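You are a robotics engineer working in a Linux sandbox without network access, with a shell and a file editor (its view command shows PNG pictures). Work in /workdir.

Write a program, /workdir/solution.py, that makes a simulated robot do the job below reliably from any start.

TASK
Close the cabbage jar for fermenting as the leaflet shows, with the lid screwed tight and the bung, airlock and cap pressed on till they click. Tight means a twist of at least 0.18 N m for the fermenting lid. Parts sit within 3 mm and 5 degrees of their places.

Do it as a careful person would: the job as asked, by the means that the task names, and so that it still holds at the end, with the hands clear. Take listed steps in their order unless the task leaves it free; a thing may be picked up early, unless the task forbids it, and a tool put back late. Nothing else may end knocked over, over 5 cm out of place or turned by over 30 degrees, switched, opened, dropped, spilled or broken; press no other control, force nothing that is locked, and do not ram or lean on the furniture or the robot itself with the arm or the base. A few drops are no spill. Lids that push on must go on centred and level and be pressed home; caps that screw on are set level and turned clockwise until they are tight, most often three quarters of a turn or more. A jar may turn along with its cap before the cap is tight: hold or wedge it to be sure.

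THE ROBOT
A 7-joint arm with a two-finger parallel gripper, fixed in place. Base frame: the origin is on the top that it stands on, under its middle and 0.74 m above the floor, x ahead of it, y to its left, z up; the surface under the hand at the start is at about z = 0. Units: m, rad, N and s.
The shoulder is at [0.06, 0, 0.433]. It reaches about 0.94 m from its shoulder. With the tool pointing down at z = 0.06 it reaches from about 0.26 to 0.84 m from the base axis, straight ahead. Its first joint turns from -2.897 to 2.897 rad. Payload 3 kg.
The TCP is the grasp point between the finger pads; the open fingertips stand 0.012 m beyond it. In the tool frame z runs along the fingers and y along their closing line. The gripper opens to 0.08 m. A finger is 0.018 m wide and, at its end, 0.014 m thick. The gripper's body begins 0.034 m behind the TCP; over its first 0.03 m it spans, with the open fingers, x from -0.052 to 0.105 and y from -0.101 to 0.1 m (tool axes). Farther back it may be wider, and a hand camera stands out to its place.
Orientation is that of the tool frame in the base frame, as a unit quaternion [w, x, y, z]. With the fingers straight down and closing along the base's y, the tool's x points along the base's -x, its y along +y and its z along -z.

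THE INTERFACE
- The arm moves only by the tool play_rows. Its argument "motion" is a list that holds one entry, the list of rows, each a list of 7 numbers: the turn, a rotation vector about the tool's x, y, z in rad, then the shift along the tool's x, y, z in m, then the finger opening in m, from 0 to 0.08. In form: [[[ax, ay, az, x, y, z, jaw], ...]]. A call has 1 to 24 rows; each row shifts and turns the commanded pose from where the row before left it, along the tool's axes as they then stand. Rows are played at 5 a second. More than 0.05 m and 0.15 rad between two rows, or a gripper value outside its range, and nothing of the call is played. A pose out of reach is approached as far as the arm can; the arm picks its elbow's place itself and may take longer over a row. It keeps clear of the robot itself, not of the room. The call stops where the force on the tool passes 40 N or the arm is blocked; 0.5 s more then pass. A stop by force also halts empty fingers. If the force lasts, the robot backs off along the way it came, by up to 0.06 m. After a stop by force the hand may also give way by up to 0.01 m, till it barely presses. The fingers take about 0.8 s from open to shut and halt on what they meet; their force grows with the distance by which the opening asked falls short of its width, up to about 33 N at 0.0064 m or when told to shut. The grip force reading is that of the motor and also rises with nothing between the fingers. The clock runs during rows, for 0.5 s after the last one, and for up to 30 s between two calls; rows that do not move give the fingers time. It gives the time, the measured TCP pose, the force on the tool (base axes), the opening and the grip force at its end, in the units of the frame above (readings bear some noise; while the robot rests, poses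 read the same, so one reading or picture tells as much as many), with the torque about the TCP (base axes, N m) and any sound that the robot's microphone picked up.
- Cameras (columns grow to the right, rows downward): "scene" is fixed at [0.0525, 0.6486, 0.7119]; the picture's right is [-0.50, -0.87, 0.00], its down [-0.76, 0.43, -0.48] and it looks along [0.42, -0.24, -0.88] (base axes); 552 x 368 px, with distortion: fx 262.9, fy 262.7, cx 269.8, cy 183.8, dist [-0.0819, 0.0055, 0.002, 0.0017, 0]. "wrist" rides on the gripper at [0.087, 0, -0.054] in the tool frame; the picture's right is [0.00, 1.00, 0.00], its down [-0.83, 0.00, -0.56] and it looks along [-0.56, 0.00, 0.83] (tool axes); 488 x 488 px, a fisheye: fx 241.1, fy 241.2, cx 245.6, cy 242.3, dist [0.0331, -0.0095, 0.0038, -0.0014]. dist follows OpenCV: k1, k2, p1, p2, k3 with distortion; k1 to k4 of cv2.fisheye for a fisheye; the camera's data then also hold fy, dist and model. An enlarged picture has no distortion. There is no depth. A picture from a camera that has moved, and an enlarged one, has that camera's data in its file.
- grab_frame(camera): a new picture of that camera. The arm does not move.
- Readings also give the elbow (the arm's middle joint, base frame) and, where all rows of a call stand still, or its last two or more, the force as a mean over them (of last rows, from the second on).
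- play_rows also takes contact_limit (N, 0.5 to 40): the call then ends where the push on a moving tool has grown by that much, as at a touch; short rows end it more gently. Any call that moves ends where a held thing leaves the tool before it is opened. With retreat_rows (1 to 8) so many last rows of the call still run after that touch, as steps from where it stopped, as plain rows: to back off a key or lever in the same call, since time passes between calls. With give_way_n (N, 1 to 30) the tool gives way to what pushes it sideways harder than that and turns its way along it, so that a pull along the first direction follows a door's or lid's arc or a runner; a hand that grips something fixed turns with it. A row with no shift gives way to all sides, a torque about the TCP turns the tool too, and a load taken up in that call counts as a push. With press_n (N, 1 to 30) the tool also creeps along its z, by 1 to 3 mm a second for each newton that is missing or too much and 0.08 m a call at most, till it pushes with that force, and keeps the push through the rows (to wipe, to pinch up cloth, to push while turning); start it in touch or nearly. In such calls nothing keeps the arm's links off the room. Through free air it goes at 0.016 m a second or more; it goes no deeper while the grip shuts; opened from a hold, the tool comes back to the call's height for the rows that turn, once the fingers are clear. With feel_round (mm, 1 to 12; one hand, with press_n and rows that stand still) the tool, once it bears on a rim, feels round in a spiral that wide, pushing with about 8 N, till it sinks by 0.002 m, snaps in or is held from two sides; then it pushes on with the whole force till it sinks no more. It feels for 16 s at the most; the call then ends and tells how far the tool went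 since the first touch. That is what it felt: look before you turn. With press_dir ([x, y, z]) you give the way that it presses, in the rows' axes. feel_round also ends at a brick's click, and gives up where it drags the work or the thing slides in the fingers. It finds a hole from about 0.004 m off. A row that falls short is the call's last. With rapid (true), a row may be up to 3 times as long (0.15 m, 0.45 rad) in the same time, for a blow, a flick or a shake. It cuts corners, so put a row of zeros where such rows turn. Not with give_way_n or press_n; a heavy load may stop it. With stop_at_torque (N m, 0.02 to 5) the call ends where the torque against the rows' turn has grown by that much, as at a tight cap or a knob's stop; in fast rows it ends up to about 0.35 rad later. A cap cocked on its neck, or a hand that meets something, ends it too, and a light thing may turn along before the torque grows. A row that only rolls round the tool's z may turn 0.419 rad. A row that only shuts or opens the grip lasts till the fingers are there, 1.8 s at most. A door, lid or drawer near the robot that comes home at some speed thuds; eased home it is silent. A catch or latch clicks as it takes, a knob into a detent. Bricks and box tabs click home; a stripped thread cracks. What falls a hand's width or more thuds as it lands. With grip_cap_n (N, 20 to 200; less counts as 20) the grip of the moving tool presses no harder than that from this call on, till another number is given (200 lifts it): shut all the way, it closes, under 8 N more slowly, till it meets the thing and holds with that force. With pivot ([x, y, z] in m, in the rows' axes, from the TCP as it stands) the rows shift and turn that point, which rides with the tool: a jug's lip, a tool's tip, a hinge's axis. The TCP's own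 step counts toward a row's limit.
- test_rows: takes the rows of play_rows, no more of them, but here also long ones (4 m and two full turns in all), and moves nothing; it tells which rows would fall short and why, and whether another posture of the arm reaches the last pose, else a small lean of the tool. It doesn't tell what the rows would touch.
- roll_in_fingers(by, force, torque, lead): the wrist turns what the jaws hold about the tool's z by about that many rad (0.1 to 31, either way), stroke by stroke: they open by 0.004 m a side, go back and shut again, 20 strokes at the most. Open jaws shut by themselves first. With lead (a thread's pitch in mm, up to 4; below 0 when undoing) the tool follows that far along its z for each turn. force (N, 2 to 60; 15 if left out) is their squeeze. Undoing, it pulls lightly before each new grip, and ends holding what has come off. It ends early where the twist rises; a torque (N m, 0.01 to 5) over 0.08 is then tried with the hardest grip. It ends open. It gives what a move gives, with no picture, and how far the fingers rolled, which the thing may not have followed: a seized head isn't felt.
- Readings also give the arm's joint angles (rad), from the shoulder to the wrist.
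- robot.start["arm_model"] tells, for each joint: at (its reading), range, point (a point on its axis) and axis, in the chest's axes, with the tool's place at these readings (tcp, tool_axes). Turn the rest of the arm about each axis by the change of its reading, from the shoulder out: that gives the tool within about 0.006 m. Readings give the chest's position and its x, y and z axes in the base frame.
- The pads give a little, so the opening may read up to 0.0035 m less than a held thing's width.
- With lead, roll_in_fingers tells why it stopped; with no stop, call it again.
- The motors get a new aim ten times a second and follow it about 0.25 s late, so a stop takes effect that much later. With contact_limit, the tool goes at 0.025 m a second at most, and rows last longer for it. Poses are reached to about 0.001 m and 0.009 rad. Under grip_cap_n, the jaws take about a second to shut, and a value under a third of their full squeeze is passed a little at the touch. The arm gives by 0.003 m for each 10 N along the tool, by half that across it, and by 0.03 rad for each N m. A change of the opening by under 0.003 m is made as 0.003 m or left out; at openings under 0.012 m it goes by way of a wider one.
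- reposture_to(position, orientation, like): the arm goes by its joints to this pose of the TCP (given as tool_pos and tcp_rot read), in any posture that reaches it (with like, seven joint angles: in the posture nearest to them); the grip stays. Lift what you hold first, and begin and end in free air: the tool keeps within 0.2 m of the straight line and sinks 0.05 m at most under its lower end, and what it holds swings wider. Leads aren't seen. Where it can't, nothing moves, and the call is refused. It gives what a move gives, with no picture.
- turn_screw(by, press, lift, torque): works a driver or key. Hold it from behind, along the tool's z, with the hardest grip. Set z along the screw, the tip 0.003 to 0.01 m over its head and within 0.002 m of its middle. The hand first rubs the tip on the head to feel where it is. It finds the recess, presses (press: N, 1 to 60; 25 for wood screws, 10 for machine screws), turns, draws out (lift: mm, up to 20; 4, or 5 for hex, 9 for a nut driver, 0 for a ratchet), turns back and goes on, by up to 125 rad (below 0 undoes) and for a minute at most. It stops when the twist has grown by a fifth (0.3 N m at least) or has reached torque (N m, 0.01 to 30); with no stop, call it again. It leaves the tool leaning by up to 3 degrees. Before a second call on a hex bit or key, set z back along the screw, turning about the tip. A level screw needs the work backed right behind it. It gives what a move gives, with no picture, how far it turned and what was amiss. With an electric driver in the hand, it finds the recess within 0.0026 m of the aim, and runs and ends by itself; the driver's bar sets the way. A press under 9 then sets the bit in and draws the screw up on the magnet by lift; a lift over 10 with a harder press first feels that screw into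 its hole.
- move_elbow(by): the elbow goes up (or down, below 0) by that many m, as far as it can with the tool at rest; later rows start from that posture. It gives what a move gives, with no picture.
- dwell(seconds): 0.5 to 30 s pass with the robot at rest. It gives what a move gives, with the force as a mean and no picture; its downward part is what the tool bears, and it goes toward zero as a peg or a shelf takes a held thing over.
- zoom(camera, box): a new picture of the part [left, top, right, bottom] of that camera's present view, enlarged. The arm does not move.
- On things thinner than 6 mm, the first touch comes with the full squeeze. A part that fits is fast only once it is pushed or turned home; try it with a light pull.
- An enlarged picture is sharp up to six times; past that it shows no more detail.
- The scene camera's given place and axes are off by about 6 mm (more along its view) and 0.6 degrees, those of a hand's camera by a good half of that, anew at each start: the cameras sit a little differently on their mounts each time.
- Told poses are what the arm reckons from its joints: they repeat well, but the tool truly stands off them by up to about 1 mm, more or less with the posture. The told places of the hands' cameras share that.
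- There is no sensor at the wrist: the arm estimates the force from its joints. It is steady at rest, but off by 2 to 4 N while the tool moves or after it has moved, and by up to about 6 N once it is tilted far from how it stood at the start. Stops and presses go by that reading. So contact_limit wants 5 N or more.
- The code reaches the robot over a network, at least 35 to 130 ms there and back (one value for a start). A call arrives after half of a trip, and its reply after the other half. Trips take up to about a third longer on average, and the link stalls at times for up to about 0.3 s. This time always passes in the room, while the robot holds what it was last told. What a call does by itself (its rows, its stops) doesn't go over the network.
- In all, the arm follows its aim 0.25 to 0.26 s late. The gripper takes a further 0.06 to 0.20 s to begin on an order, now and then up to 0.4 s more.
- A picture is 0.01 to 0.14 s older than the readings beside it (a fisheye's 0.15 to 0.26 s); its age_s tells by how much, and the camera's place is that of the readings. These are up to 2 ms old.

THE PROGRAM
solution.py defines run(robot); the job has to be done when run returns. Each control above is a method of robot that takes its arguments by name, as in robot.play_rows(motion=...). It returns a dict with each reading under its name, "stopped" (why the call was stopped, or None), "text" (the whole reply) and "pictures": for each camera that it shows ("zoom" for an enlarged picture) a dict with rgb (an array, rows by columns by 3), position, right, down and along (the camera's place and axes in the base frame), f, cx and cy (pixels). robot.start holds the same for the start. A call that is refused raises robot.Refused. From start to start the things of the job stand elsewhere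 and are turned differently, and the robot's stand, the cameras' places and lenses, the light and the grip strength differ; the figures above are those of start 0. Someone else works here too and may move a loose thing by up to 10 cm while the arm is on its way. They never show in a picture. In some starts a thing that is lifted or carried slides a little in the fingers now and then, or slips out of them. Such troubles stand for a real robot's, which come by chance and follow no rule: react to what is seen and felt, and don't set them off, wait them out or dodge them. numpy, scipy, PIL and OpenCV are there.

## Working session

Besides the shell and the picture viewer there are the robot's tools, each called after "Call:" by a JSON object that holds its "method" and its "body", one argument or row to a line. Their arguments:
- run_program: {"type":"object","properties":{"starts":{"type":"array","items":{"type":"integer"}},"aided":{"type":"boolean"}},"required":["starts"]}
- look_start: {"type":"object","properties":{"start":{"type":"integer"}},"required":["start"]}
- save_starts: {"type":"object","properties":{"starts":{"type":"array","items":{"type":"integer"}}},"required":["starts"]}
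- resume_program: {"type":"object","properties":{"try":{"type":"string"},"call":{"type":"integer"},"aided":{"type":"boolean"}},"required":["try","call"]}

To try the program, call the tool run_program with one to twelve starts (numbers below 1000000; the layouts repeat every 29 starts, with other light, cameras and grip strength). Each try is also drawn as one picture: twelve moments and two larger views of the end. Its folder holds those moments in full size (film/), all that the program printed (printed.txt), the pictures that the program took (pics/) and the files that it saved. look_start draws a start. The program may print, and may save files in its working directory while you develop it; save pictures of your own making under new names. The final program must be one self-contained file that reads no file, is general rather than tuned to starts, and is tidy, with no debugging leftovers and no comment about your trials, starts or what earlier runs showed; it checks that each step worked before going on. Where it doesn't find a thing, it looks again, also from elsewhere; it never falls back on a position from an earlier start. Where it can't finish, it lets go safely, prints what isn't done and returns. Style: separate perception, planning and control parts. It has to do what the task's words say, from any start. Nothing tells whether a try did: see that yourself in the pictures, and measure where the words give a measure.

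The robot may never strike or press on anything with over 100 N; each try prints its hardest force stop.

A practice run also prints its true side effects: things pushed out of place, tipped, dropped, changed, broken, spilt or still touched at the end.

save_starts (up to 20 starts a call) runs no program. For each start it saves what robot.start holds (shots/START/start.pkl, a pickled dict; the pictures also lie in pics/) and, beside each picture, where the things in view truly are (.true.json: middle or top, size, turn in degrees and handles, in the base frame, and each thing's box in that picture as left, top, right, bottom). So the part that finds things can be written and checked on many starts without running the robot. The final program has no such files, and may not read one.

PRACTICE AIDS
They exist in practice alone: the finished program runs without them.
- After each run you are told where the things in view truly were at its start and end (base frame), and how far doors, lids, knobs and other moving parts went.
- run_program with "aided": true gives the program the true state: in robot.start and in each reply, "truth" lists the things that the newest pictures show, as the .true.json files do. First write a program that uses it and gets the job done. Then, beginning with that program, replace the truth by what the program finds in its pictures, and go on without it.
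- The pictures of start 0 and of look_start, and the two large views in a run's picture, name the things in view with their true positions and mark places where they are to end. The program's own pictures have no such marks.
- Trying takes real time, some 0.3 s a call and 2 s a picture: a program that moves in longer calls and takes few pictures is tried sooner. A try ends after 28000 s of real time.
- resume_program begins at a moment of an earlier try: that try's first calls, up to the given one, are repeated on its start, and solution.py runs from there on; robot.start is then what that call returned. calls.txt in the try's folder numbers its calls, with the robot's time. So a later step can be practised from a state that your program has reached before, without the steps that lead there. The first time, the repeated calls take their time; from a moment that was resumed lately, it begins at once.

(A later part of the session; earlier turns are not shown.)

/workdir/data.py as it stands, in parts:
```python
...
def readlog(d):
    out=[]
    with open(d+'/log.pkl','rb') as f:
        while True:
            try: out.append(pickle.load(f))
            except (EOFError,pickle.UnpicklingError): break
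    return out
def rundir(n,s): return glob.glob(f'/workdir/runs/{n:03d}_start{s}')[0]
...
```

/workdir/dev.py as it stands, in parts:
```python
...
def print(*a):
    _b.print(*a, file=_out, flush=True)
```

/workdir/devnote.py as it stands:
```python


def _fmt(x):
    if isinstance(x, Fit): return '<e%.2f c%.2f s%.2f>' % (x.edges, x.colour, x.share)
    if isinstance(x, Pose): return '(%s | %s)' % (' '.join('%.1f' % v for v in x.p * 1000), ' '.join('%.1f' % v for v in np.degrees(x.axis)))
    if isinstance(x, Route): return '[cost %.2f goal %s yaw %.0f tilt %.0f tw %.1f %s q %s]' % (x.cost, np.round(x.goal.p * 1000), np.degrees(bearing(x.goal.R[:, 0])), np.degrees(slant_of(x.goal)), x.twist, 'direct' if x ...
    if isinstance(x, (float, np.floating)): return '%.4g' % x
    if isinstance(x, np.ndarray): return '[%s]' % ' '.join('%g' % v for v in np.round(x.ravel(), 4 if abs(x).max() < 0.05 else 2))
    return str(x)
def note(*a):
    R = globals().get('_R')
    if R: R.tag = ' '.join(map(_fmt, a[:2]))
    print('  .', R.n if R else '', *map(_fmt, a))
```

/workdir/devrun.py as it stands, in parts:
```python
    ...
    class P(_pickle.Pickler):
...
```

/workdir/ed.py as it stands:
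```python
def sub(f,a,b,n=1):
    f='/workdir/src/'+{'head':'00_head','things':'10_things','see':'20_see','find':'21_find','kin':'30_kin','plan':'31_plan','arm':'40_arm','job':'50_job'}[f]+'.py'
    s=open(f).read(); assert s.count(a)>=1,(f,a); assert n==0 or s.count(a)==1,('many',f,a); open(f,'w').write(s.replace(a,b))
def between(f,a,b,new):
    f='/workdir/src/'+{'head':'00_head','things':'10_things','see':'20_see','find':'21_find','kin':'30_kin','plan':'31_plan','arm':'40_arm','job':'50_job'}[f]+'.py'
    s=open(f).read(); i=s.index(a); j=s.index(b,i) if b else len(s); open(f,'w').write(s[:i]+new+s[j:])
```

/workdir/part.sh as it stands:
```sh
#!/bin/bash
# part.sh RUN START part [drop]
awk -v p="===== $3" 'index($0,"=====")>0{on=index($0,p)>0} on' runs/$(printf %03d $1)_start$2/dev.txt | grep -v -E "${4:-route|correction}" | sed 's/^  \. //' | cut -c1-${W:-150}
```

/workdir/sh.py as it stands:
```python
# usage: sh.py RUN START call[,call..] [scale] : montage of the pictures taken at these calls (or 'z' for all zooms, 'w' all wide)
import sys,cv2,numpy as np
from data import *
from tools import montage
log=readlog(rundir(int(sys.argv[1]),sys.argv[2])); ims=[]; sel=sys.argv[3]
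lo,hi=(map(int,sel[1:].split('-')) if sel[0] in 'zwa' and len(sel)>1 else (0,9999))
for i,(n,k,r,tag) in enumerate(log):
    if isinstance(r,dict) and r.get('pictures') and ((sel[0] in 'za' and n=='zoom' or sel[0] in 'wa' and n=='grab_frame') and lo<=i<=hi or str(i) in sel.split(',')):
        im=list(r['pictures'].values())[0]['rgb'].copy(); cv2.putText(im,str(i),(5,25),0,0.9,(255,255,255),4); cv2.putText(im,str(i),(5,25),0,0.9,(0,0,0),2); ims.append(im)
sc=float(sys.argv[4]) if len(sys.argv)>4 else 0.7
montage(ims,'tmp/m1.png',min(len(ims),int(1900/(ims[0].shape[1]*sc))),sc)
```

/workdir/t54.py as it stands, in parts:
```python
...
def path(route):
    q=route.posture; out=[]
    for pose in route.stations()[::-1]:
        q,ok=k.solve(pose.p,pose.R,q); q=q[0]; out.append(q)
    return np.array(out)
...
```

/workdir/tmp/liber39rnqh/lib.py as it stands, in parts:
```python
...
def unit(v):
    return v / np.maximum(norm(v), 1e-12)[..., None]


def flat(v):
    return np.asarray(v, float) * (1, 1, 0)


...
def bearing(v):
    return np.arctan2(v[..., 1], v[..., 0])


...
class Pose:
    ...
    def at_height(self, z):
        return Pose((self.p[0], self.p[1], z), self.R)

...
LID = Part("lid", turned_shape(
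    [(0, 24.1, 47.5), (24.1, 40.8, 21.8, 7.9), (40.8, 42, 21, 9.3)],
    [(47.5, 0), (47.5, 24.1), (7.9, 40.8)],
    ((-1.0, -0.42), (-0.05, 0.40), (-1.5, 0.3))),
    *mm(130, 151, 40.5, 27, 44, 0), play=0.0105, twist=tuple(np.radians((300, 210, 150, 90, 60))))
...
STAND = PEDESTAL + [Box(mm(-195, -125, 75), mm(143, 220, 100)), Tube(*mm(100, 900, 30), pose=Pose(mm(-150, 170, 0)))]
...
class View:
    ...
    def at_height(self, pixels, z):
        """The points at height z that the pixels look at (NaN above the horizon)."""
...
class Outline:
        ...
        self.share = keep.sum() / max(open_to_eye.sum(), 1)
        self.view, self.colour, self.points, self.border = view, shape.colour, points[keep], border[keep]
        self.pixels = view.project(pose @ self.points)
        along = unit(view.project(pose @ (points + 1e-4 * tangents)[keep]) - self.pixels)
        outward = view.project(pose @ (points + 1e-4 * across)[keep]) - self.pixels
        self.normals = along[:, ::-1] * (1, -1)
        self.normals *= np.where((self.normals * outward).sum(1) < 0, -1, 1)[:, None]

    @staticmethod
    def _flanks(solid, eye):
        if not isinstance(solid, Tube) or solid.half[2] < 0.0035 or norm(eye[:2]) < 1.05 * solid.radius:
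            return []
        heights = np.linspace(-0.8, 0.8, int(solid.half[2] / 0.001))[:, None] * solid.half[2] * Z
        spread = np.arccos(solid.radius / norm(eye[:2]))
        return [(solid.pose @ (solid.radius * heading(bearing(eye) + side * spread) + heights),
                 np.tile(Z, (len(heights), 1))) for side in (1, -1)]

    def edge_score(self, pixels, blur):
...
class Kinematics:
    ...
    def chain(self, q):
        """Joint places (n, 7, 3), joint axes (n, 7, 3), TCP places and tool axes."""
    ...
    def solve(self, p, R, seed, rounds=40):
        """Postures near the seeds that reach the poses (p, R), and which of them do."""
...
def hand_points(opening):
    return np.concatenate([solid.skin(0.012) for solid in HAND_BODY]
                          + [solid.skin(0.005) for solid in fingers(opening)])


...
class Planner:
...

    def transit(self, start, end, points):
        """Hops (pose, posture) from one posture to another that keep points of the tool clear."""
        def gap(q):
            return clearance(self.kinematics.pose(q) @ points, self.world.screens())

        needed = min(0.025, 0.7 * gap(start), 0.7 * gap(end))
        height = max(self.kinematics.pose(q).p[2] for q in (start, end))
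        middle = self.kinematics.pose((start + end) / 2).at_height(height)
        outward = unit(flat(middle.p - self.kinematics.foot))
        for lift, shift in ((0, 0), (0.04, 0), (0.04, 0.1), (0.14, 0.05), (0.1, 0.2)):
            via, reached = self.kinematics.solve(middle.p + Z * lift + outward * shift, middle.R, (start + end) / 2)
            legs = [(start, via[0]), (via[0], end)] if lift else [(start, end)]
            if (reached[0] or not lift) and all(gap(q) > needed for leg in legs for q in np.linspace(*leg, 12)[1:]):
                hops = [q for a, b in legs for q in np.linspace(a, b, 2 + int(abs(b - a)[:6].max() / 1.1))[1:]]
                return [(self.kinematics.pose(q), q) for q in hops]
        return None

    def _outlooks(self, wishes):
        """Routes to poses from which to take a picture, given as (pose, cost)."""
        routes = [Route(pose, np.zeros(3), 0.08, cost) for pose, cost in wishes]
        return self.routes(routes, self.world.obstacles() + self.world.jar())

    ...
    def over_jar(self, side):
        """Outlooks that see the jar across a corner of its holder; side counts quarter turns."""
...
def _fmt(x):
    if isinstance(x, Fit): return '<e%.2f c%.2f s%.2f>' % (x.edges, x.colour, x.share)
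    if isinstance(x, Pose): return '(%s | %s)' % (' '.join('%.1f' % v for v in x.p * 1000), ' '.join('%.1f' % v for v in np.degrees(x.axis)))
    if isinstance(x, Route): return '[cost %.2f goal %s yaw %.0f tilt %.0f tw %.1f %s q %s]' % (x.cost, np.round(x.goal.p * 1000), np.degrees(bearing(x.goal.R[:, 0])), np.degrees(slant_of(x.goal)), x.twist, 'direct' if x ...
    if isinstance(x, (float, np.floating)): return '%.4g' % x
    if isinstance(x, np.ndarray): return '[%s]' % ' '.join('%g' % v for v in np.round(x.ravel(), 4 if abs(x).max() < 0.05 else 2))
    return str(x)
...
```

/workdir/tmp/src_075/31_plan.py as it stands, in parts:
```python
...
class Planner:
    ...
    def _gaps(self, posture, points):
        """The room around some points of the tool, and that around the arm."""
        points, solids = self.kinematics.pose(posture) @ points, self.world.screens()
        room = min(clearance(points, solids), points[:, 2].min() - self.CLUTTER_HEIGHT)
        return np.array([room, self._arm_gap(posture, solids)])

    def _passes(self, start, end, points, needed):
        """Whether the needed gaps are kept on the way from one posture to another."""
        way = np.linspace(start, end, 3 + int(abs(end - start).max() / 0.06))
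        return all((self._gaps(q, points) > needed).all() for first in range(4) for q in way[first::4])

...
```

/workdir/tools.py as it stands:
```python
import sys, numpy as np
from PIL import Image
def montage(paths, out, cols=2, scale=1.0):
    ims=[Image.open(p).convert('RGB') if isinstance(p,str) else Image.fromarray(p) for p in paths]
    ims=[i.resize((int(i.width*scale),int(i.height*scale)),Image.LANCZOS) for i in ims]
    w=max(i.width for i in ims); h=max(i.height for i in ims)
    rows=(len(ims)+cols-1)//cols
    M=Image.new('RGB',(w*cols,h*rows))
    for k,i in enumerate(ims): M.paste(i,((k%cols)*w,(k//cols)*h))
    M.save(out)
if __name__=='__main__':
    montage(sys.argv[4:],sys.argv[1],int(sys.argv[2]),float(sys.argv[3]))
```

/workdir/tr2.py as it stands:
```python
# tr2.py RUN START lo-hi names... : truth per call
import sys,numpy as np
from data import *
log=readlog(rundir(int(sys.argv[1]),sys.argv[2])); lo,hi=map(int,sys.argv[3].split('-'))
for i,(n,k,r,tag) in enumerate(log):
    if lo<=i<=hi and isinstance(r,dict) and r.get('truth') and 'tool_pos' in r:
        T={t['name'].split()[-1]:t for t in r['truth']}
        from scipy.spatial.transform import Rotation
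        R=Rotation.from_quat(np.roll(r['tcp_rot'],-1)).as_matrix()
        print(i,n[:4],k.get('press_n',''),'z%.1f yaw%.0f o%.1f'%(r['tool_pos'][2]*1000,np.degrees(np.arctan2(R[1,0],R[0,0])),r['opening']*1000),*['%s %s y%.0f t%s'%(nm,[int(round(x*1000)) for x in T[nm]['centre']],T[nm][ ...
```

```bash
cd /workdir && cat dv.py data.py t62.py | head -90; python - <<'E'
from data import *
log=readlog('runs/076_start20')
for i in range(190,263):
    n,k,r,tag=log[i]
    if isinstance(r,dict) and 'joint angles' in r and n!='dwell': print(i,n[:5],r['joint angles'],r['tool_pos'])
print(log[0][2]['arm_model']['range'])
E
```

```text
import importlib,subprocess,sys,glob,numpy as np,cv2,time
from data import *
from tools import montage
import os,tempfile; _d=tempfile.mkdtemp(dir='/workdir/tmp',prefix='lib'); import atexit,shutil; atexit.register(shutil.rmtree,_d)
open(_d+'/lib.py','w').write(''.join(open(f).read() for f in sorted(glob.glob('/workdir/src/*.py')))+open('/workdir/devnote.py').read())
sys.path.insert(0,_d)
import lib as S
from lib import *
NAME={DISC:'follower disc',WEIGHT:'stoneware weight',SEAL:'rim seal',LID:'fermenting lid',BUNG:'rubber bung',AIRLOCK:'airlock',BELL:'airlock bell',CAP:'airlock cap'}
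def toolpose(r): return Pose(r['tool_pos'],Rotation.from_quat(np.roll(r['tcp_rot'],-1)).as_matrix())
def views(log):
    cams={'wrist':Camera(),'scene':Camera()}; out=[]; last=None
    for n,(name,k,r,tag) in enumerate(log):
        if not isinstance(r,dict): continue
        if 'tool_pos' in r: last=r
        for cam,p in (r.get('pictures') or {}).items():
            c=k.get('camera','wrist' if cam=='zoom' else cam); t=toolpose(last)
            hand=[s.moved(t) for s in (HAND_BODY[:2] if c=='wrist' else HAND_BODY)+fingers(last['opening'])]
            v=View(p,cams[c],hand); v.tag=tag; v.n=n; v.cam=c; v.zoom=cam=='zoom'; v.reading=t; v.opening=last['opening']; v.truth={t['name']:t for t in r.get('truth') or []}
            if not v.zoom: v.learn_wood()
            out.append(v)
    return out
def overlay(v,items,scale=1,crop=None,text=''):
    im=v.rgb.copy(); o=np.zeros(2)
    if crop is not None:
        c=v.project(crop[0]); h=crop[1]/v.pixel_size(crop[0]); scale=crop[2]/(2*h); o=c-h
        im=cv2.warpAffine(im,np.array([[scale,0,-o[0]*scale],[0,scale,-o[1]*scale]]),(crop[2],crop[2]),flags=cv2.INTER_CUBIC)
    elif scale!=1: im=cv2.warpAffine(im,np.array([[scale,0,0],[0,scale,0.]]),tuple((v.size*scale).astype(int).tolist()),flags=cv2.INTER_CUBIC)
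    for it in items:
        ol=Outline(v,*it)
        for p,b in zip(ol.pixels,ol.border): cv2.circle(im,tuple(np.round((p-o)*scale).astype(int).tolist()),1,(255,0,255) if b else (0,255,255),-1)
    if text: cv2.putText(im,text,(3,14),0,0.45,(255,255,255),3); cv2.putText(im,text,(3,14),0,0.45,(0,0,0),1)
    return im
def calibrated(run,s):
    log=readlog(rundir(run,s)); V=views(log); import re as _re
    txt=open(rundir(run,s)+'/dev.txt').read(); m=_re.search(r'holder \((\S+) (\S+) (\S+) .*\[(.*)\]',txt)
    V[1].camera.error=np.array(m.group(4).split(),float)
    return log,V,mm(*map(float,m.groups()[:3]))
import pickle,glob,numpy as np
def readlog(d):
    out=[]
    with open(d+'/log.pkl','rb') as f:
        while True:
            try: out.append(pickle.load(f))
            except (EOFError,pickle.UnpicklingError): break
    return out
def rundir(n,s): return glob.glob(f'/workdir/runs/{n:03d}_start{s}')[0]
def survey(s): return readlog(rundir(32 if s<8 else 33,s))
def pictures(log):
    out=[]
    for name,k,r,tag in log:
        if isinstance(r,dict):
            for cam,p in (r.get('pictures') or {}).items(): out.append(dict(tag=tag,cam=k.get('camera',cam),zoom=cam=='zoom',pic=p,reply=r,truth={t['name']:t for t in r.get('truth') or []}))
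    return out
def truth(log,first=True):
    T={}
    for name,k,r,tag in log:
        if isinstance(r,dict):
            for t in r.get('truth') or []:
                if first: T.setdefault(t['name'],t)
                else: T[t['name']]=t
    return T
from t8 import *
w,k=world(3); w.leaflet=w.block=w.wall=None; w.loose={}
w.table.wood[:]=1
for p in (DISC,WEIGHT,SEAL,LID):
    out=[]
    for r in np.arange(0.85,0.95,0.01):
        P=Planner(k,w); pose=p.resting(k.foot+r*heading(-0.3),0.0)
        a=next(P.to_part(p,pose),None) or next(P.to_cornered(p,pose),None); b=next(P.to_far_part(p,pose),None)
        out.append('%.2f:%s%s'%(r,'G' if a else '-','D%.0f'%np.degrees(slant_of(b.goal)) if b else '-'))
        if not a and not b: break
    print(p.name,*out)
190 play_ [0.447, 0.621, -0.026, 2.44, -0.052, 0.379, -0.042] [0.4153, 0.1548, 0.042]
191 play_ [0.443, 0.476, -0.021, 2.45, -0.051, 0.515, -0.045] [0.4293, 0.1624, 0.095]
192 play_ [0.433, -0.028, -0.005, 2.489, -0.04, 0.983, -0.061] [0.4282, 0.1624, 0.2814]
193 repos [-0.175, -0.421, -0.04, 2.978, -0.195, 0.864, -0.325] [0.307, -0.07, 0.258]
195 play_ [-0.183, -0.344, -0.033, 3.004, -0.22, 0.766, -0.297] [0.301, -0.0681, 0.2334]
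196 play_ [-0.199, -0.258, -0.037, 3.03, -0.246, 0.651, -0.278] [0.2944, -0.0674, 0.2086]
199 play_ [-0.204, -0.239, -0.031, 3.033, -0.262, 0.621, -0.262] [0.2945, -0.0673, 0.2039]
200 play_ [-0.206, -0.223, -0.031, 3.033, -0.265, 0.609, -0.258] [0.2941, -0.0672, 0.2006]
201 play_ [-0.208, -0.215, -0.03, 3.033, -0.271, 0.597, -0.255] [0.2942, -0.0672, 0.1985]
202 play_ [-0.211, -0.197, -0.03, 3.032, -0.276, 0.583, -0.248] [0.2944, -0.067, 0.1951]
203 play_ [-0.225, -0.12, -0.026, 3.026, -0.314, 0.515, -0.216] [0.2937, -0.067, 0.1796]
204 play_ [-0.88, -0.145, 0.623, 3.033, 0.742, 0.513, 0.332] [0.2942, -0.0675, 0.1784]
205 play_ [-0.878, -0.145, 0.623, 3.033, 0.744, 0.511, 0.332] [0.2942, -0.0674, 0.1783]
206 play_ [-0.836, -0.155, 0.67, 3.03, -0.082, 0.501, -0.368] [0.2949, -0.0672, 0.1808]
209 play_ [-0.841, -0.147, 0.674, 3.033, -0.094, 0.492, -0.356] [0.2937, -0.0667, 0.1787]
210 play_ [-0.841, -0.147, 0.672, 3.033, -0.094, 0.492, -0.356] [0.2937, -0.0667, 0.1787]
211 play_ [-0.925, -0.145, 0.677, 3.032, 0.761, 0.515, 0.323] [0.2941, -0.0664, 0.1773]
212 play_ [-0.925, -0.138, 0.677, 3.032, 0.761, 0.508, 0.323] [0.2941, -0.0664, 0.1764]
213 play_ [-1.1, -0.206, 1.007, 3.033, 0.129, 0.496, -0.515] [0.2943, -0.066, 0.1796]
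216 play_ [-1.126, -0.192, 1.025, 3.032, 0.094, 0.49, -0.485] [0.2934, -0.066, 0.1776]
217 play_ [-1.133, -0.19, 1.026, 3.028, 0.089, 0.49, -0.482] [0.2943, -0.067, 0.1774]
218 play_ [-1.133, -0.19, 1.026, 3.028, 0.089, 0.489, -0.482] [0.2942, -0.067, 0.1774]
219 play_ [-1.171, -0.199, 1.075, 3.028, 0.127, 0.492, -0.501] [0.2943, -0.0672, 0.1773]
220 play_ [-1.196, -0.213, 1.121, 3.032, 0.183, 0.487, -0.548] [0.2939, -0.066, 0.1772]
221 play_ [-1.206, -0.213, 1.133, 3.028, 0.169, 0.492, -0.532] [0.2941, -0.066, 0.1772]
222 play_ [-1.204, -0.213, 1.127, 3.03, 0.171, 0.487, -0.538] [0.294, -0.0666, 0.1768]
223 play_ [-1.213, -0.178, 1.002, 3.021, 0.874, 0.541, 0.251] [0.2937, -0.0667, 0.1756]
224 play_ [-1.213, -0.178, 1.0, 3.021, 0.874, 0.541, 0.251] [0.2937, -0.0667, 0.1755]
225 play_ [-1.15, -0.208, 1.068, 3.032, 0.136, 0.492, -0.51] [0.2935, -0.0653, 0.1777]
228 play_ [-1.18, -0.192, 1.084, 3.026, 0.108, 0.483, -0.492] [0.2947, -0.0666, 0.1761]
229 play_ [-1.173, -0.195, 1.079, 3.032, 0.115, 0.482, -0.497] [0.2931, -0.0667, 0.1762]
230 play_ [-1.175, -0.194, 1.08, 3.03, 0.112, 0.483, -0.496] [0.2937, -0.0667, 0.1761]
231 play_ [-1.204, -0.201, 1.117, 3.026, 0.138, 0.485, -0.513] [0.2943, -0.0665, 0.176]
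232 play_ [-1.201, -0.166, 0.983, 3.021, 0.862, 0.534, 0.258] [0.2942, -0.0672, 0.1749]
233 play_ [-1.203, -0.161, 0.984, 3.023, 0.859, 0.527, 0.253] [0.2933, -0.0663, 0.1738]
234 play_ [-1.192, -0.204, 1.112, 3.026, 0.141, 0.49, -0.513] [0.2943, -0.0654, 0.1768]
237 play_ [-1.216, -0.192, 1.126, 3.028, 0.119, 0.478, -0.497] [0.2935, -0.0662, 0.1744]
238 play_ [-1.234, -0.206, 1.157, 3.032, 0.176, 0.475, -0.541] [0.2934, -0.0665, 0.1747]
239 play_ [-1.239, -0.202, 1.159, 3.03, 0.169, 0.475, -0.536] [0.2942, -0.0666, 0.1745]
240 play_ [-1.23, -0.168, 1.023, 3.023, 0.881, 0.527, 0.243] [0.2931, -0.0668, 0.1736]
241 play_ [-1.227, -0.171, 1.023, 3.026, 0.887, 0.527, 0.241] [0.2925, -0.0662, 0.1735]
242 play_ [-1.203, -0.208, 1.122, 3.028, 0.161, 0.489, -0.536] [0.294, -0.0664, 0.1767]
245 play_ [-1.239, -0.187, 1.147, 3.026, 0.127, 0.475, -0.504] [0.2942, -0.0662, 0.1737]
246 play_ [-1.232, -0.192, 1.14, 3.032, 0.129, 0.471, -0.517] [0.2925, -0.0669, 0.1735]
247 play_ [-1.239, -0.192, 1.15, 3.03, 0.122, 0.471, -0.496] [0.293, -0.0664, 0.1734]
248 play_ [-1.241, -0.19, 1.15, 3.03, 0.12, 0.471, -0.496] [0.2934, -0.0666, 0.1734]
249 play_ [-1.26, -0.159, 1.047, 3.019, 0.873, 0.525, 0.25] [0.293, -0.0668, 0.1722]
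250 play_ [-1.258, -0.154, 1.049, 3.021, 0.874, 0.52, 0.248] [0.2924, -0.0662, 0.1713]
251 play_ [-1.241, -0.202, 1.164, 3.03, 0.152, 0.471, -0.522] [0.2941, -0.0661, 0.1747]
254 play_ [-1.258, -0.19, 1.169, 3.03, 0.136, 0.471, -0.515] [0.2924, -0.0665, 0.1726]
255 play_ [-1.267, -0.188, 1.173, 3.026, 0.129, 0.471, -0.513] [0.2933, -0.0674, 0.1729]
256 play_ [-1.267, -0.188, 1.18, 3.032, 0.126, 0.459, -0.501] [0.2933, -0.0663, 0.1721]
257 play_ [-1.269, -0.187, 1.178, 3.032, 0.126, 0.459, -0.503] [0.2935, -0.0666, 0.1721]
258 play_ [-1.286, -0.164, 1.161, 3.012, 0.171, 0.496, -0.379] [0.2936, -0.0668, 0.1721]
259 play_ [-1.283, -0.162, 1.155, 3.011, 0.169, 0.496, -0.374] [0.2937, -0.0668, 0.1721]
260 play_ [-1.283, -0.162, 1.155, 3.012, 0.168, 0.496, -0.377] [0.2937, -0.0668, 0.172]
261 play_ [-1.016, -0.389, 0.963, 3.011, 0.398, 0.705, -0.546] [0.2939, -0.0665, 0.2095]
262 play_ [-0.941, -0.742, 0.71, 2.726, 0.321, 1.314, -0.627] [0.3395, -0.0745, 0.373]
[[-2.86234, 2.86234], [-1.72788, 1.72788], [-2.86234, 2.86234], [0.10472, 3.03687], [-2.86234, 2.86234], [-0.57596, 3.12414], [-3.64774, 2.07694]]
```

```bash
cd /workdir && cat > ck.py <<'E'
from dv import *
import pickle,lib
from lib import _fmt
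_KEEP = {k: v for k, v in vars(lib).items() if isinstance(v, (Part, Shape))}
_KEEP.update({'STAND%d' % i: s for i, s in enumerate(STAND)})
def load(run,s,name):
    class U(pickle.Unpickler):
        def persistent_load(s, k): return None if k == 'robot' else getattr(lib,k[6:]) if k.startswith('class:') else _KEEP[k]
    job=U(open(rundir(run,s)+'/ckpt_%s.pkl'%name,'rb')).load(); job.planner.jar_routes={}
    return job
E
cat > t66.py <<'E'
from ck import *
job=load(76,20,'lid'); w,P=job.world,job.planner; k=P.kinematics
del w.loose[LID]
q=np.array([-0.941, -0.742, 0.71, 2.726, 0.321, 1.314, -0.627]); pts=hand_points(0.06)
print('start',P._gaps(q,pts))
for r in itertools.islice(P.over_jar(1),8):
    print(_fmt(r),P._gaps(r.path[-1],pts), P.transit(q,r.path[-1],pts) is not None)
    print('   ',[np.round(P._gaps(x,pts)*1000).tolist() for x in np.linspace(q,r.path[-1],7)])
E
python t66.py
```

```text
start [ 0.05       -0.05575332]Traceback (most recent call last):
  File "/workdir/t66.py", line 7, in <module>
    print(_fmt(r),P._gaps(r.path[-1],pts), P.transit(q,r.path[-1],pts) is not None)
          ^^^^
NameError: name '_fmt' is not defined
```

```bash
cd /workdir && sed -i 's/^from ck import \*/from ck import *\nfrom lib import _fmt/' t66.py && python t66.py; python - <<'E'
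from data import *
log=readlog('runs/076_start20')
print(log[262][2]['elbow'],log[261][2]['elbow'])
E
python sh.py 76 20 w 1 >/dev/null 2>&1; ls runs/076_start20/film
```

```text
start [ 0.05       -0.05575332]
[cost 1.29 goal [332. -78. 343.] yaw -90 tilt 0 tw 0.0 direct q [ 0.2 -0.8 -0.5  3.  -0.4  1.  -1.5]] [0.05       0.02237968] False
    [[50.0, -56.0], [50.0, -84.0], [50.0, -85.0], [50.0, -56.0], [50.0, -17.0], [50.0, 25.0], [50.0, 22.0]]
[cost 1.49 goal [351. -83. 343.] yaw -90 tilt 0 tw 0.0 direct q [ 0.2 -0.8 -0.6  2.9 -0.5  1.  -1.5]] [0.05       0.04089084] False
    [[50.0, -56.0], [50.0, -82.0], [50.0, -77.0], [50.0, -46.0], [50.0, -6.0], [50.0, 36.0], [50.0, 41.0]]
[cost 1.70 goal [371. -89. 343.] yaw -90 tilt 0 tw 0.0 direct q [ 0.3 -0.7 -0.6  2.9 -0.5  0.9 -1.5]] [0.05       0.05956843] False
    [[50.0, -56.0], [50.0, -80.0], [50.0, -70.0], [50.0, -37.0], [50.0, 4.0], [50.0, 46.0], [50.0, 60.0]]
[cost 1.89 goal [ 409. -100.  343.] yaw -90 tilt 0 tw 0.0 direct q [-0.3 -0.4  0.   2.8  0.   0.8 -1.8]] [0.05      0.0152847] False
    [[50.0, -56.0], [50.0, -63.0], [50.0, -58.0], [50.0, -45.0], [50.0, -26.0], [50.0, -6.0], [50.0, 15.0]]
[cost 1.93 goal [390. -94. 343.] yaw -90 tilt 0 tw 0.0 direct q [ 0.3 -0.6 -0.7  2.8 -0.5  0.9 -1.5]] [0.05      0.0783868] False
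    [[50.0, -56.0], [50.0, -78.0], [50.0, -63.0], [50.0, -27.0], [50.0, 14.0], [50.0, 55.0], [50.0, 78.0]]
[cost 2.11 goal [ 428. -105.  343.] yaw -90 tilt 0 tw 0.0 direct q [-0.3 -0.4 -0.   2.7  0.   0.8 -1.8]] [0.05       0.03033855] False
    [[50.0, -56.0], [50.0, -61.0], [50.0, -53.0], [50.0, -36.0], [50.0, -15.0], [50.0, 8.0], [50.0, 30.0]]
[cost 2.17 goal [ 409. -100.  343.] yaw -90 tilt 0 tw 0.0 direct q [ 0.4 -0.6 -0.7  2.8 -0.5  0.9 -1.5]] [0.05       0.09732517] False
    [[50.0, -56.0], [50.0, -76.0], [50.0, -57.0], [50.0, -19.0], [50.0, 23.0], [50.0, 64.0], [50.0, 97.0]]
[cost 2.34 goal [ 448. -111.  343.] yaw -90 tilt 0 tw 0.0 direct q [-0.3 -0.3 -0.   2.7  0.   0.8 -1.8]] [0.05       0.04587775] False
    [[50.0, -56.0], [50.0, -58.0], [50.0, -47.0], [50.0, -27.0], [50.0, -3.0], [50.0, 21.0], [50.0, 46.0]]
[0.0049, 0.1669, 0.708] [0.077, 0.1001, 0.743]
00_0s.png
01_19s.png
02_73s.png
03_92s.png
04_111s.png
05_135s.png
06_188s.png
07_221s.png
08_268s.png
09_319s.png
10_406s.png
11_468s.png
```

```bash
cd /workdir && python tr2.py 76 19 455-675 airlock cap bell | awk 'NR<8 || /z26[01]\./ || /z25[0-9]\./' | head -60; for r in 072 074 076; do for d in runs/${r}_start*; do echo -n "${d:5} "; awk '/=====/{if(p)printf "%s:%d ",p,c; p=$NF;c=0} /at mouth/{c++} END{printf "%s:%d\n",p,c}' $d/dev.txt; done; done
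```

```text
455 play  z305.7 yaw180 o21.7 airlock [330, -31, 207] y-15 t1 cap [298, -163, 8] y-101 t0 bell [338, -31, 287] y0 t0 
456 play  z296.3 yaw180 o21.7 airlock [330, -31, 207] y-15 t1 cap [298, -163, 8] y-101 t0 bell [329, -31, 277] y0 t0 
457 dwel  z296.7 yaw180 o21.7 airlock [330, -31, 207] y-15 t1 cap [298, -163, 8] y-101 t0 bell [330, -31, 278] y0 t0 
459 play  z289.9 yaw180 o21.7 airlock [330, -31, 207] y-15 t1 cap [298, -163, 8] y-101 t0 bell [331, -31, 271] y0 t1 
460 play  z288.3 yaw180 o21.7 airlock [330, -31, 207] y-15 t1 cap [298, -163, 8] y-101 t0 bell [331, -32, 269] y0 t1 
461 play  z284.6 yaw180 o21.7 airlock [330, -31, 207] y-15 t1 cap [298, -163, 8] y-101 t0 bell [330, -31, 266] y0 t1 
462 play  z281.8 yaw180 o21.7 airlock [330, -31, 207] y-15 t1 cap [298, -163, 8] y-101 t0 bell [331, -31, 263] y0 t1 
463 play  z259.6 yaw180 o21.7 airlock [330, -31, 207] y-15 t1 cap [298, -163, 8] y-101 t0 bell [330, -31, 241] y0 t1 
464 play  z258.5 yaw180 o34.7 airlock [330, -32, 207] y-15 t1 cap [298, -163, 8] y-101 t0 bell [332, -31, 218] y0 t2 
539 play  z261.9 yaw0 o38.8 airlock [329, -32, 207] y-15 t1 cap [330, -30, 252] y38 t1 bell [332, -31, 217] y0 t1 
549 play  z260.8 yaw-0 o38.8 airlock [329, -32, 206] y-14 t0 cap [332, -31, 252] y38 t7 bell [331, -32, 217] y0 t0 
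558 play  z261.8 yaw-0 o38.8 airlock [329, -32, 206] y-14 t0 cap [331, -29, 253] y38 t1 bell [331, -32, 217] y0 t0 
559 play  z261.7 yaw-0 o38.8 airlock [329, -32, 206] y-14 t0 cap [331, -29, 253] y38 t1 bell [331, -32, 217] y0 t0 
568 play  z261.3 yaw-0 o38.5 airlock [329, -32, 206] y-14 t0 cap [330, -32, 252] y43 t1 bell [331, -32, 217] y0 t0 
569 play  z260.9 yaw-0 o38.5 airlock [329, -32, 206] y-14 t0 cap [330, -32, 252] y43 t1 bell [331, -32, 217] y0 t0 
578 play  z261.8 yaw0 o38.5 airlock [329, -32, 206] y-14 t0 cap [332, -30, 253] y43 t1 bell [331, -32, 217] y0 t0 
579 play  z261.8 yaw0 o38.5 airlock [329, -32, 206] y-14 t0 cap [332, -30, 253] y43 t2 bell [331, -32, 217] y0 t0 
670 play  z254.8 yaw180 o38.5 airlock [329, -32, 206] y-15 t0 cap [330, -31, 244] y135 t0 bell [331, -31, 217] y0 t0 
671 play 10 z254.5 yaw180 o38.5 airlock [329, -32, 206] y-14 t1 cap [330, -32, 243] y135 t0 bell [332, -31, 217] y0 t1 
672 play 15 z253.3 yaw180 o38.5 airlock [329, -32, 206] y-14 t1 cap [330, -31, 242] y135 t1 bell [332, -31, 217] y0 t1 snap
673 play 4 z253.4 yaw180 o38.5 airlock [329, -32, 206] y-14 t1 cap [330, -31, 243] y135 t1 bell [332, -31, 217] y0 t1 
674 play  z253.4 yaw180 o38.5 airlock [329, -32, 206] y-14 t1 cap [330, -32, 243] y135 t1 bell [332, -31, 217] y0 t1 
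675 play  z253.4 yaw180 o52.5 airlock [329, -32, 206] y-14 t1 cap [330, -32, 243] y135 t1 bell [332, -31, 217] y0 t1 
072_start61 disc:1 weight:1 seal:1 lid:1 bung:4 airlock:1 bell:1 cap:1
072_start63 disc:1 weight:1 seal:1 lid:1 bung:2 airlock:1 bell:1 cap:1
072_start64 disc:1 weight:1 seal:1 lid:1 bung:1 airlock:1 bell:1 cap:1
072_start65 disc:1 weight:1 seal:1 lid:1 bung:1 airlock:1 bell:1 cap:1
072_start66 disc:1 weight:1 seal:1 lid:1 bung:1 airlock:1 bell:1 cap:1
072_start67 disc:1 weight:1 seal:1 lid:1 bung:1 airlock:1 bell:1 cap:1
072_start68 disc:1 weight:1 seal:5 lid:1 bung:1 airlock:5 bell:1 cap:1
072_start69 disc:1 weight:1 seal:3 lid:1 bung:1 airlock:10 bell:1 cap:1
074_start70 disc:1 weight:1 seal:1 lid:1 bung:1 airlock:2 bell:1 cap:1
074_start71 disc:1 weight:1 seal:1 lid:1 bung:1 airlock:1 bell:1 cap:1
074_start72 disc:1 weight:1 seal:1 lid:1 bung:1 airlock:1 bell:1 cap:1
074_start87 disc:1 weight:1 seal:1 lid:1 bung:1 airlock:1 bell:1 cap:1
074_start88 disc:1 weight:1 seal:1 lid:1 bung:1 airlock:1 bell:1 cap:1
074_start89 disc:1 weight:1 seal:1 lid:1 bung:2 airlock:1 bell:1 cap:1
076_start16 disc:1 weight:1 seal:3 lid:1 bung:0
076_start19 disc:1 weight:1 seal:3 lid:1 bung:1 airlock:1 bell:1 cap:15
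076_start20 disc:1 weight:1 seal:1 lid:1
```

```bash
cd /workdir && ls runs/075_start19/pics | sed -n '1,200p' | tr '\n' ' ' | cut -c1-3000; cat tools.py
```

```text
000_scene.json 000_scene.png 000_wrist.json 000_wrist.png 003_wrist.json 003_wrist.png 007_wrist.json 007_wrist.png 012_wrist.json 012_wrist.png 015_wrist.json 015_wrist.png 019_wrist.json 019_wrist.png 023_zoom.json 023_zoom.png 027_zoom.json 027_zoom.png 030_zoom.json 030_zoom.png 035_wrist.json 035_wrist.png 040_zoom.json 040_zoom.png 054_zoom.json 054_zoom.png 078_zoom.json 078_zoom.png 082_zoom.json 082_zoom.png 087_wrist.json 087_wrist.png 091_zoom.json 091_zoom.png 105_zoom.json 105_zoom.png 121_zoom.json 121_zoom.png 125_zoom.json 125_zoom.png 129_wrist.json 129_wrist.png 134_zoom.json 134_zoom.png 147_zoom.json 147_zoom.png 158_zoom.json 158_zoom.png 169_zoom.json 169_zoom.png 182_zoom.json 182_zoom.png 185_zoom.json 185_zoom.png 191_wrist.json 191_wrist.png 195_zoom.json 195_zoom.png 208_zoom.json 208_zoom.png 219_zoom.json 219_zoom.png 228_zoom.json 228_zoom.png 235_zoom.json 235_zoom.png 246_zoom.json 246_zoom.png 254_zoom.json 254_zoom.png 262_zoom.json 262_zoom.png 276_zoom.json 276_zoom.png 280_zoom.json 280_zoom.png 285_wrist.json 285_wrist.png 290_zoom.json 290_zoom.png 302_zoom.json 302_zoom.png 319_zoom.json 319_zoom.png 325_zoom.json 325_zoom.png 329_zoom.json 329_zoom.png 332_wrist.json 332_wrist.png 336_wrist.json 336_wrist.png 340_zoom.json 340_zoom.png 345_wrist.json 345_wrist.png 349_wrist.json 349_wrist.png 353_zoom.json 353_zoom.png 358_wrist.json 358_wrist.png 361_wrist.json 361_wrist.png 364_wrist.json 364_wrist.png 369_wrist.json 369_wrist.png 373_wrist.json 373_wrist.png 377_zoom.json 377_zoom.png 383_wrist.json 383_wrist.png 387_zoom.json 387_zoom.png 391_wrist.json 391_wrist.png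 395_wrist.json 395_wrist.png 399_zoom.json 399_zoom.png 404_wrist.json 404_wrist.png 408_wrist.json 408_wrist.png 412_zoom.json 412_zoom.png 417_wrist.json 417_wrist.png 421_zoom.json 421_zoom.png 426_wrist.json 426_wrist.png 429_wrist.json 429_wrist.png 433_wrist.json 433_wrist.png 437_wrist.json 437_wrist.png 441_wrist.json 441_wrist.png 445_zoom.json 445_zoom.png 450_wrist.json 450_wrist.png 454_zoom.json 454_zoom.png 459_wrist.json 459_wrist.png 463_wrist.json 463_wrist.png 466_wrist.json 466_wrist.png 471_wrist.json 471_wrist.png 475_wrist.json 475_wrist.png 479_zoom.json 479_zoom.png 484_wrist.json 484_wrist.png 488_zoom.json 488_zoom.png 511_wrist.json 511_wrist.png 515_zoom.json 515_zoom.png 520_wrist.json 520_wrist.png 524_zoom.json 524_zoom.png 545_wrist.json 545_wrist.png 549_zoom.json 549_zoom.png 562_zoom.json 562_zoom.png 
import sys, numpy as np
from PIL import Image
def montage(paths, out, cols=2, scale=1.0):
    ims=[Image.open(p).convert('RGB') if isinstance(p,str) else Image.fromarray(p) for p in paths]
    ims=[i.resize((int(i.width*scale),int(i.height*scale)),Image.LANCZOS) for i in ims]
    w=max(i.width for i in ims); h=max(i.height for i in ims)
    rows=(len(ims)+cols-1)//cols
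    M=Image.new('RGB',(w*cols,h*rows))
    for k,i in enumerate(ims): M.paste(i,((k%cols)*w,(k//cols)*h))
    M.save(out)
if __name__=='__main__':
    montage(sys.argv[4:],sys.argv[1],int(sys.argv[2]),float(sys.argv[3]))
```

```bash
cd /workdir && P=runs/075_start19/pics; python tools.py tmp/m1.png 3 0.7 $P/302_zoom.png $P/319_zoom.png $P/325_zoom.png $P/329_zoom.png $P/549_zoom.png $P/562_zoom.png; W=200 ./part.sh 76 19 airlock | tail -4;  W=200 ./part.sh 76 19 bell | tail -4; grep -n "route" runs/076_start19/dev.txt | tail -12 | cut -c1-170; sed -n 500,529p runs/075_start19/calls.txt | tr '\n' ';'
```

```text
403 pressed 15 [0.61 -0.75 -0.82] [-3.0, -1.4, 14.6] False
404 pressed 20 [0.41 -0.85 -1.62] [-6.9, -1.6, 19.9] True
406 eased [0.01 -0.65 -1.41] [2.6, -1.4, 0.1]
415 on jar airlock <e0.89 c0.62 s1.00> (0.2 -0.0 0.9 | 1.1 0.4 57.3)
462 at mouth [-0.18 0.43 22.24] 0.00204
463 lowered [-0.18 -0.17 0.04] [1.1, 1.2, 2.0] False
472 on jar bell <e0.70 c0.27 s1.00> (1.3 0.0 0.6 | 0.5 0.1 57.3)
472 on jar, wider bell <e0.70 c0.27 s1.00> (1.3 0.0 0.6 | 0.5 0.1 57.3)
189:  . 469 route [cost 0.86 goal [330. -30. 343.] yaw 90 tilt 0 tw 0.0 direct q [ 0.3 -0.9 -0.5  3.  -0.4  1.   1.8]] (-1, -1)
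193:  . 472 route [cost 2.39 goal [ 299. -163.   17.] yaw -135 tilt -11 tw 0.0 direct q [-0.8 -0.3  0.   2.7  0.3  0.8 -1.7]] (-1, -1)
197:  . 486 route [cost 0.63 goal [331. -30. 252.] yaw -0 tilt -11 tw 0.0 direct q [-0.1 -0.5 -0.   2.8 -0.   1.1 -3.2]] (-3, -1)
239:  . 591 route [cost 0.42 goal [490. 246.  16.] yaw 120 tilt 0 tw 0.0 direct q [ 0.5 -0.   0.   2.4  0.   0.8  1.6]] (-3, -3)
240:  . 604 route [cost 1.31 goal [490. 247.  16.] yaw -150 tilt 6 tw 0.0 direct q [ 0.5  0.  -0.   2.3 -0.   1.  -0. ]] (-1, -1)
244:  . 617 route [cost 0.81 goal [331. -30. 251.] yaw 180 tilt 6 tw 0.0 direct q [-0.1 -0.5 -0.   2.8 -0.   1.  -0.1]] (-3, -3)
268:  . 675 route [cost 0.86 goal [330. -30. 343.] yaw -90 tilt 0 tw 0.0 direct q [ 0.3 -0.9 -0.5  3.  -0.4  1.  -1.4]] (-1, -1)
269:  . 677 route [cost 1.02 goal [370. -35. 343.] yaw -90 tilt 0 tw 0.0 direct q [-0.1 -0.6  0.   2.9  0.   0.9 -1.7]] (-1, -1)
270:  . 677 route [cost 1.69 goal [410. -39. 343.] yaw -90 tilt 0 tw 0.0 direct q [ 0.5 -0.6 -0.7  2.8 -0.5  0.9 -1.3]] (-1, -1)
271:  . 677 route [cost 1.87 goal [449. -44. 343.] yaw -90 tilt 0 tw 0.0 direct q [-0.1 -0.3  0.   2.7  0.   0.8 -1.7]] (-1, -1)
272:  . 677 route [cost 2.40 goal [469. -46. 343.] yaw -90 tilt 0 tw 0.0 direct q [-0.9 -0.4  0.8  2.6  0.3  0.8 -1.9]] (-1, -1)
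273:  . 681 route [cost 0.86 goal [330. -30. 343.] yaw 90 tilt 0 tw 0.0 direct q [ 0.3 -0.9 -0.5  3.  -0.4  1.   1.8]] (-1, -1)
500 941.2 s dwell;501 941.3 s zoom;502 943.8 s play_rows;503 945.4 s play_rows;504 946.3 s play_rows;505 947.2 s play_rows;506 948.6 s play_rows;507 952.6 s play_rows;508 954.6 s reposture_to;509 954.6 s test_rows;510 955.4 s play_rows;511 956.5 s play_rows;512 957.5 s dwell;513 957.6 s zoom;514 958.6 s play_rows;515 959.4 s play_rows;516 960.1 s play_rows;517 960.9 s play_rows;518 963.7 s play_rows;519 964.6 s play_rows;520 966.8 s play_rows;521 969.0 s play_rows;522 971.2 s play_rows;523 973.3 s play_rows;524 974.1 s play_rows;525 975.5 s play_rows;526 976.5 s play_rows;527 978.3 s play_rows;528 979.5 s play_rows;529 980.8 s play_rows;
```

View /workdir/tmp/m1.png

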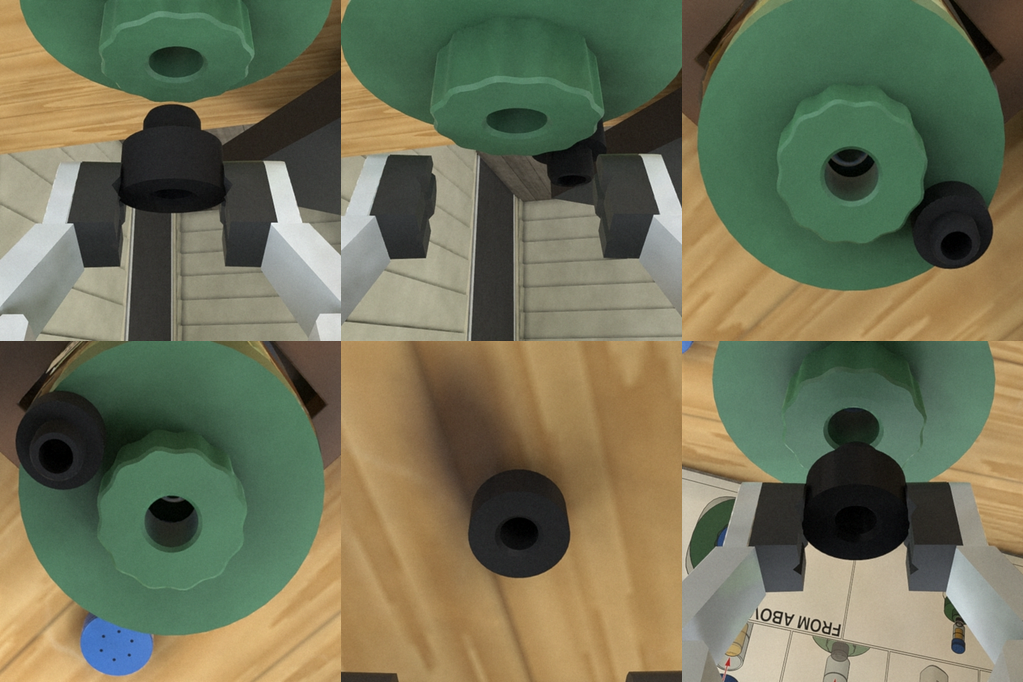

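```bash
cd /workdir && python - <<'E'
from ed import *
between('plan','    def transit(self, start, end, points):','    def _outlooks(self, wishes):','''    def _ways(self, start, end):
        """Chains of postures from one to another: straight, over a higher or wider point, or with the arm unfolded."""
        yield start, end
        here, middle, there = (self.kinematics.pose(q) for q in np.linspace(start, end, 3))
        height, outward = max(here.p[2], there.p[2]), unit(flat(middle.p - self.kinematics.foot))
        vias = [(middle.at_height(height + lift) + outward * shift, (start + end) / 2)
                for lift, shift in ((0.04, 0), (0.04, 0.1), (0.04, -0.1), (0.14, 0.05), (0.1, 0.2))]
        for pose, seed in vias + [(here.at_height(height), start)]:
            via, reached = self.kinematics.solve(pose.p, pose.R, seed)
            if reached[0]:
                yield start, via[0], end
        for swing in (0, 0.6, -0.6):
            yield start, self.kinematics.unfolded(start, swing), self.kinematics.unfolded(end, swing), end

    def transit(self, start, end, points):
        """Hops (pose, posture) from one posture to another that keep the arm and points of the tool clear."""
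        gaps = np.min([(0.045, 0.01), self._gaps(start, points), self._gaps(end, points)], 0)
        needed = np.minimum(gaps, 0.7 * gaps) - (0, 0.015)
        for way in self._ways(start, end):
            legs = list(zip(way, way[1:]))
            if all(self._passes(*leg, points, needed) for leg in legs):
                hops = [q for a, b in legs for q in np.linspace(a, b, 2 + int(abs(b - a)[:6].max() / 1.1))[1:]]
                return [(self.kinematics.pose(q), q) for q in hops]
        return None

''')
sub('kin','''    @staticmethod
    def facing_forward(path):''','''    def unfolded(self, q, swing):
        """A posture with the hand high and pointing down, to the side where a given posture has the wrist."""
        azimuth = np.clip(bearing(self.chain(q)[0][0, 4] - self.foot) + swing, self.low[0], self.high[0])
        return np.array([azimuth, -0.1, 0.0, 2.2, 0.0, 1.04, q[6]])

    @staticmethod
    def facing_forward(path):''')
E
python t66.py | grep cost; python - <<'E'
from ck import *
from lib import _fmt
job=load(76,20,'lid'); k=job.planner.kinematics
print(_fmt(k.pose(k.unfolded(np.array([-0.941, -0.742, 0.71, 2.726, 0.321, 1.314, -0.627]),0))))
print(np.round(k.chain(np.zeros(7))[0],3))
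E
```

```text
[cost 1.29 goal [332. -78. 343.] yaw -90 tilt 0 tw 0.0 direct q [ 0.2 -0.8 -0.5  3.  -0.4  1.  -1.5]] [0.05       0.02237968] True
[cost 1.49 goal [351. -83. 343.] yaw -90 tilt 0 tw 0.0 direct q [ 0.2 -0.8 -0.6  2.9 -0.5  1.  -1.5]] [0.05       0.04089084] True
[cost 1.70 goal [371. -89. 343.] yaw -90 tilt 0 tw 0.0 direct q [ 0.3 -0.7 -0.6  2.9 -0.5  0.9 -1.5]] [0.05       0.05956843] True
[cost 1.89 goal [ 409. -100.  343.] yaw -90 tilt 0 tw 0.0 direct q [-0.3 -0.4  0.   2.8  0.   0.8 -1.8]] [0.05      0.0152847] True
[cost 1.93 goal [390. -94. 343.] yaw -90 tilt 0 tw 0.0 direct q [ 0.3 -0.6 -0.7  2.8 -0.5  0.9 -1.5]] [0.05      0.0783868] True
[cost 2.11 goal [ 428. -105.  343.] yaw -90 tilt 0 tw 0.0 direct q [-0.3 -0.4 -0.   2.7  0.   0.8 -1.8]] [0.05       0.03033855] True
[cost 2.17 goal [ 409. -100.  343.] yaw -90 tilt 0 tw 0.0 direct q [ 0.4 -0.6 -0.7  2.8 -0.5  0.9 -1.5]] [0.05       0.09732517] True
[cost 2.34 goal [ 448. -111.  343.] yaw -90 tilt 0 tw 0.0 direct q [-0.3 -0.3 -0.   2.7  0.   0.8 -1.8]] [0.05       0.04587775] True
(570.3 -42.4 426.1 | 0.1 -0.0 -57.3)
[[[ 0.06  -0.     0.433]
  [ 0.06  -0.     0.433]
  [ 0.06  -0.     0.749]
  [ 0.143 -0.     0.749]
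  [ 0.06  -0.     1.133]
  [ 0.06  -0.     1.133]
  [-0.028 -0.     1.24 ]]]
```

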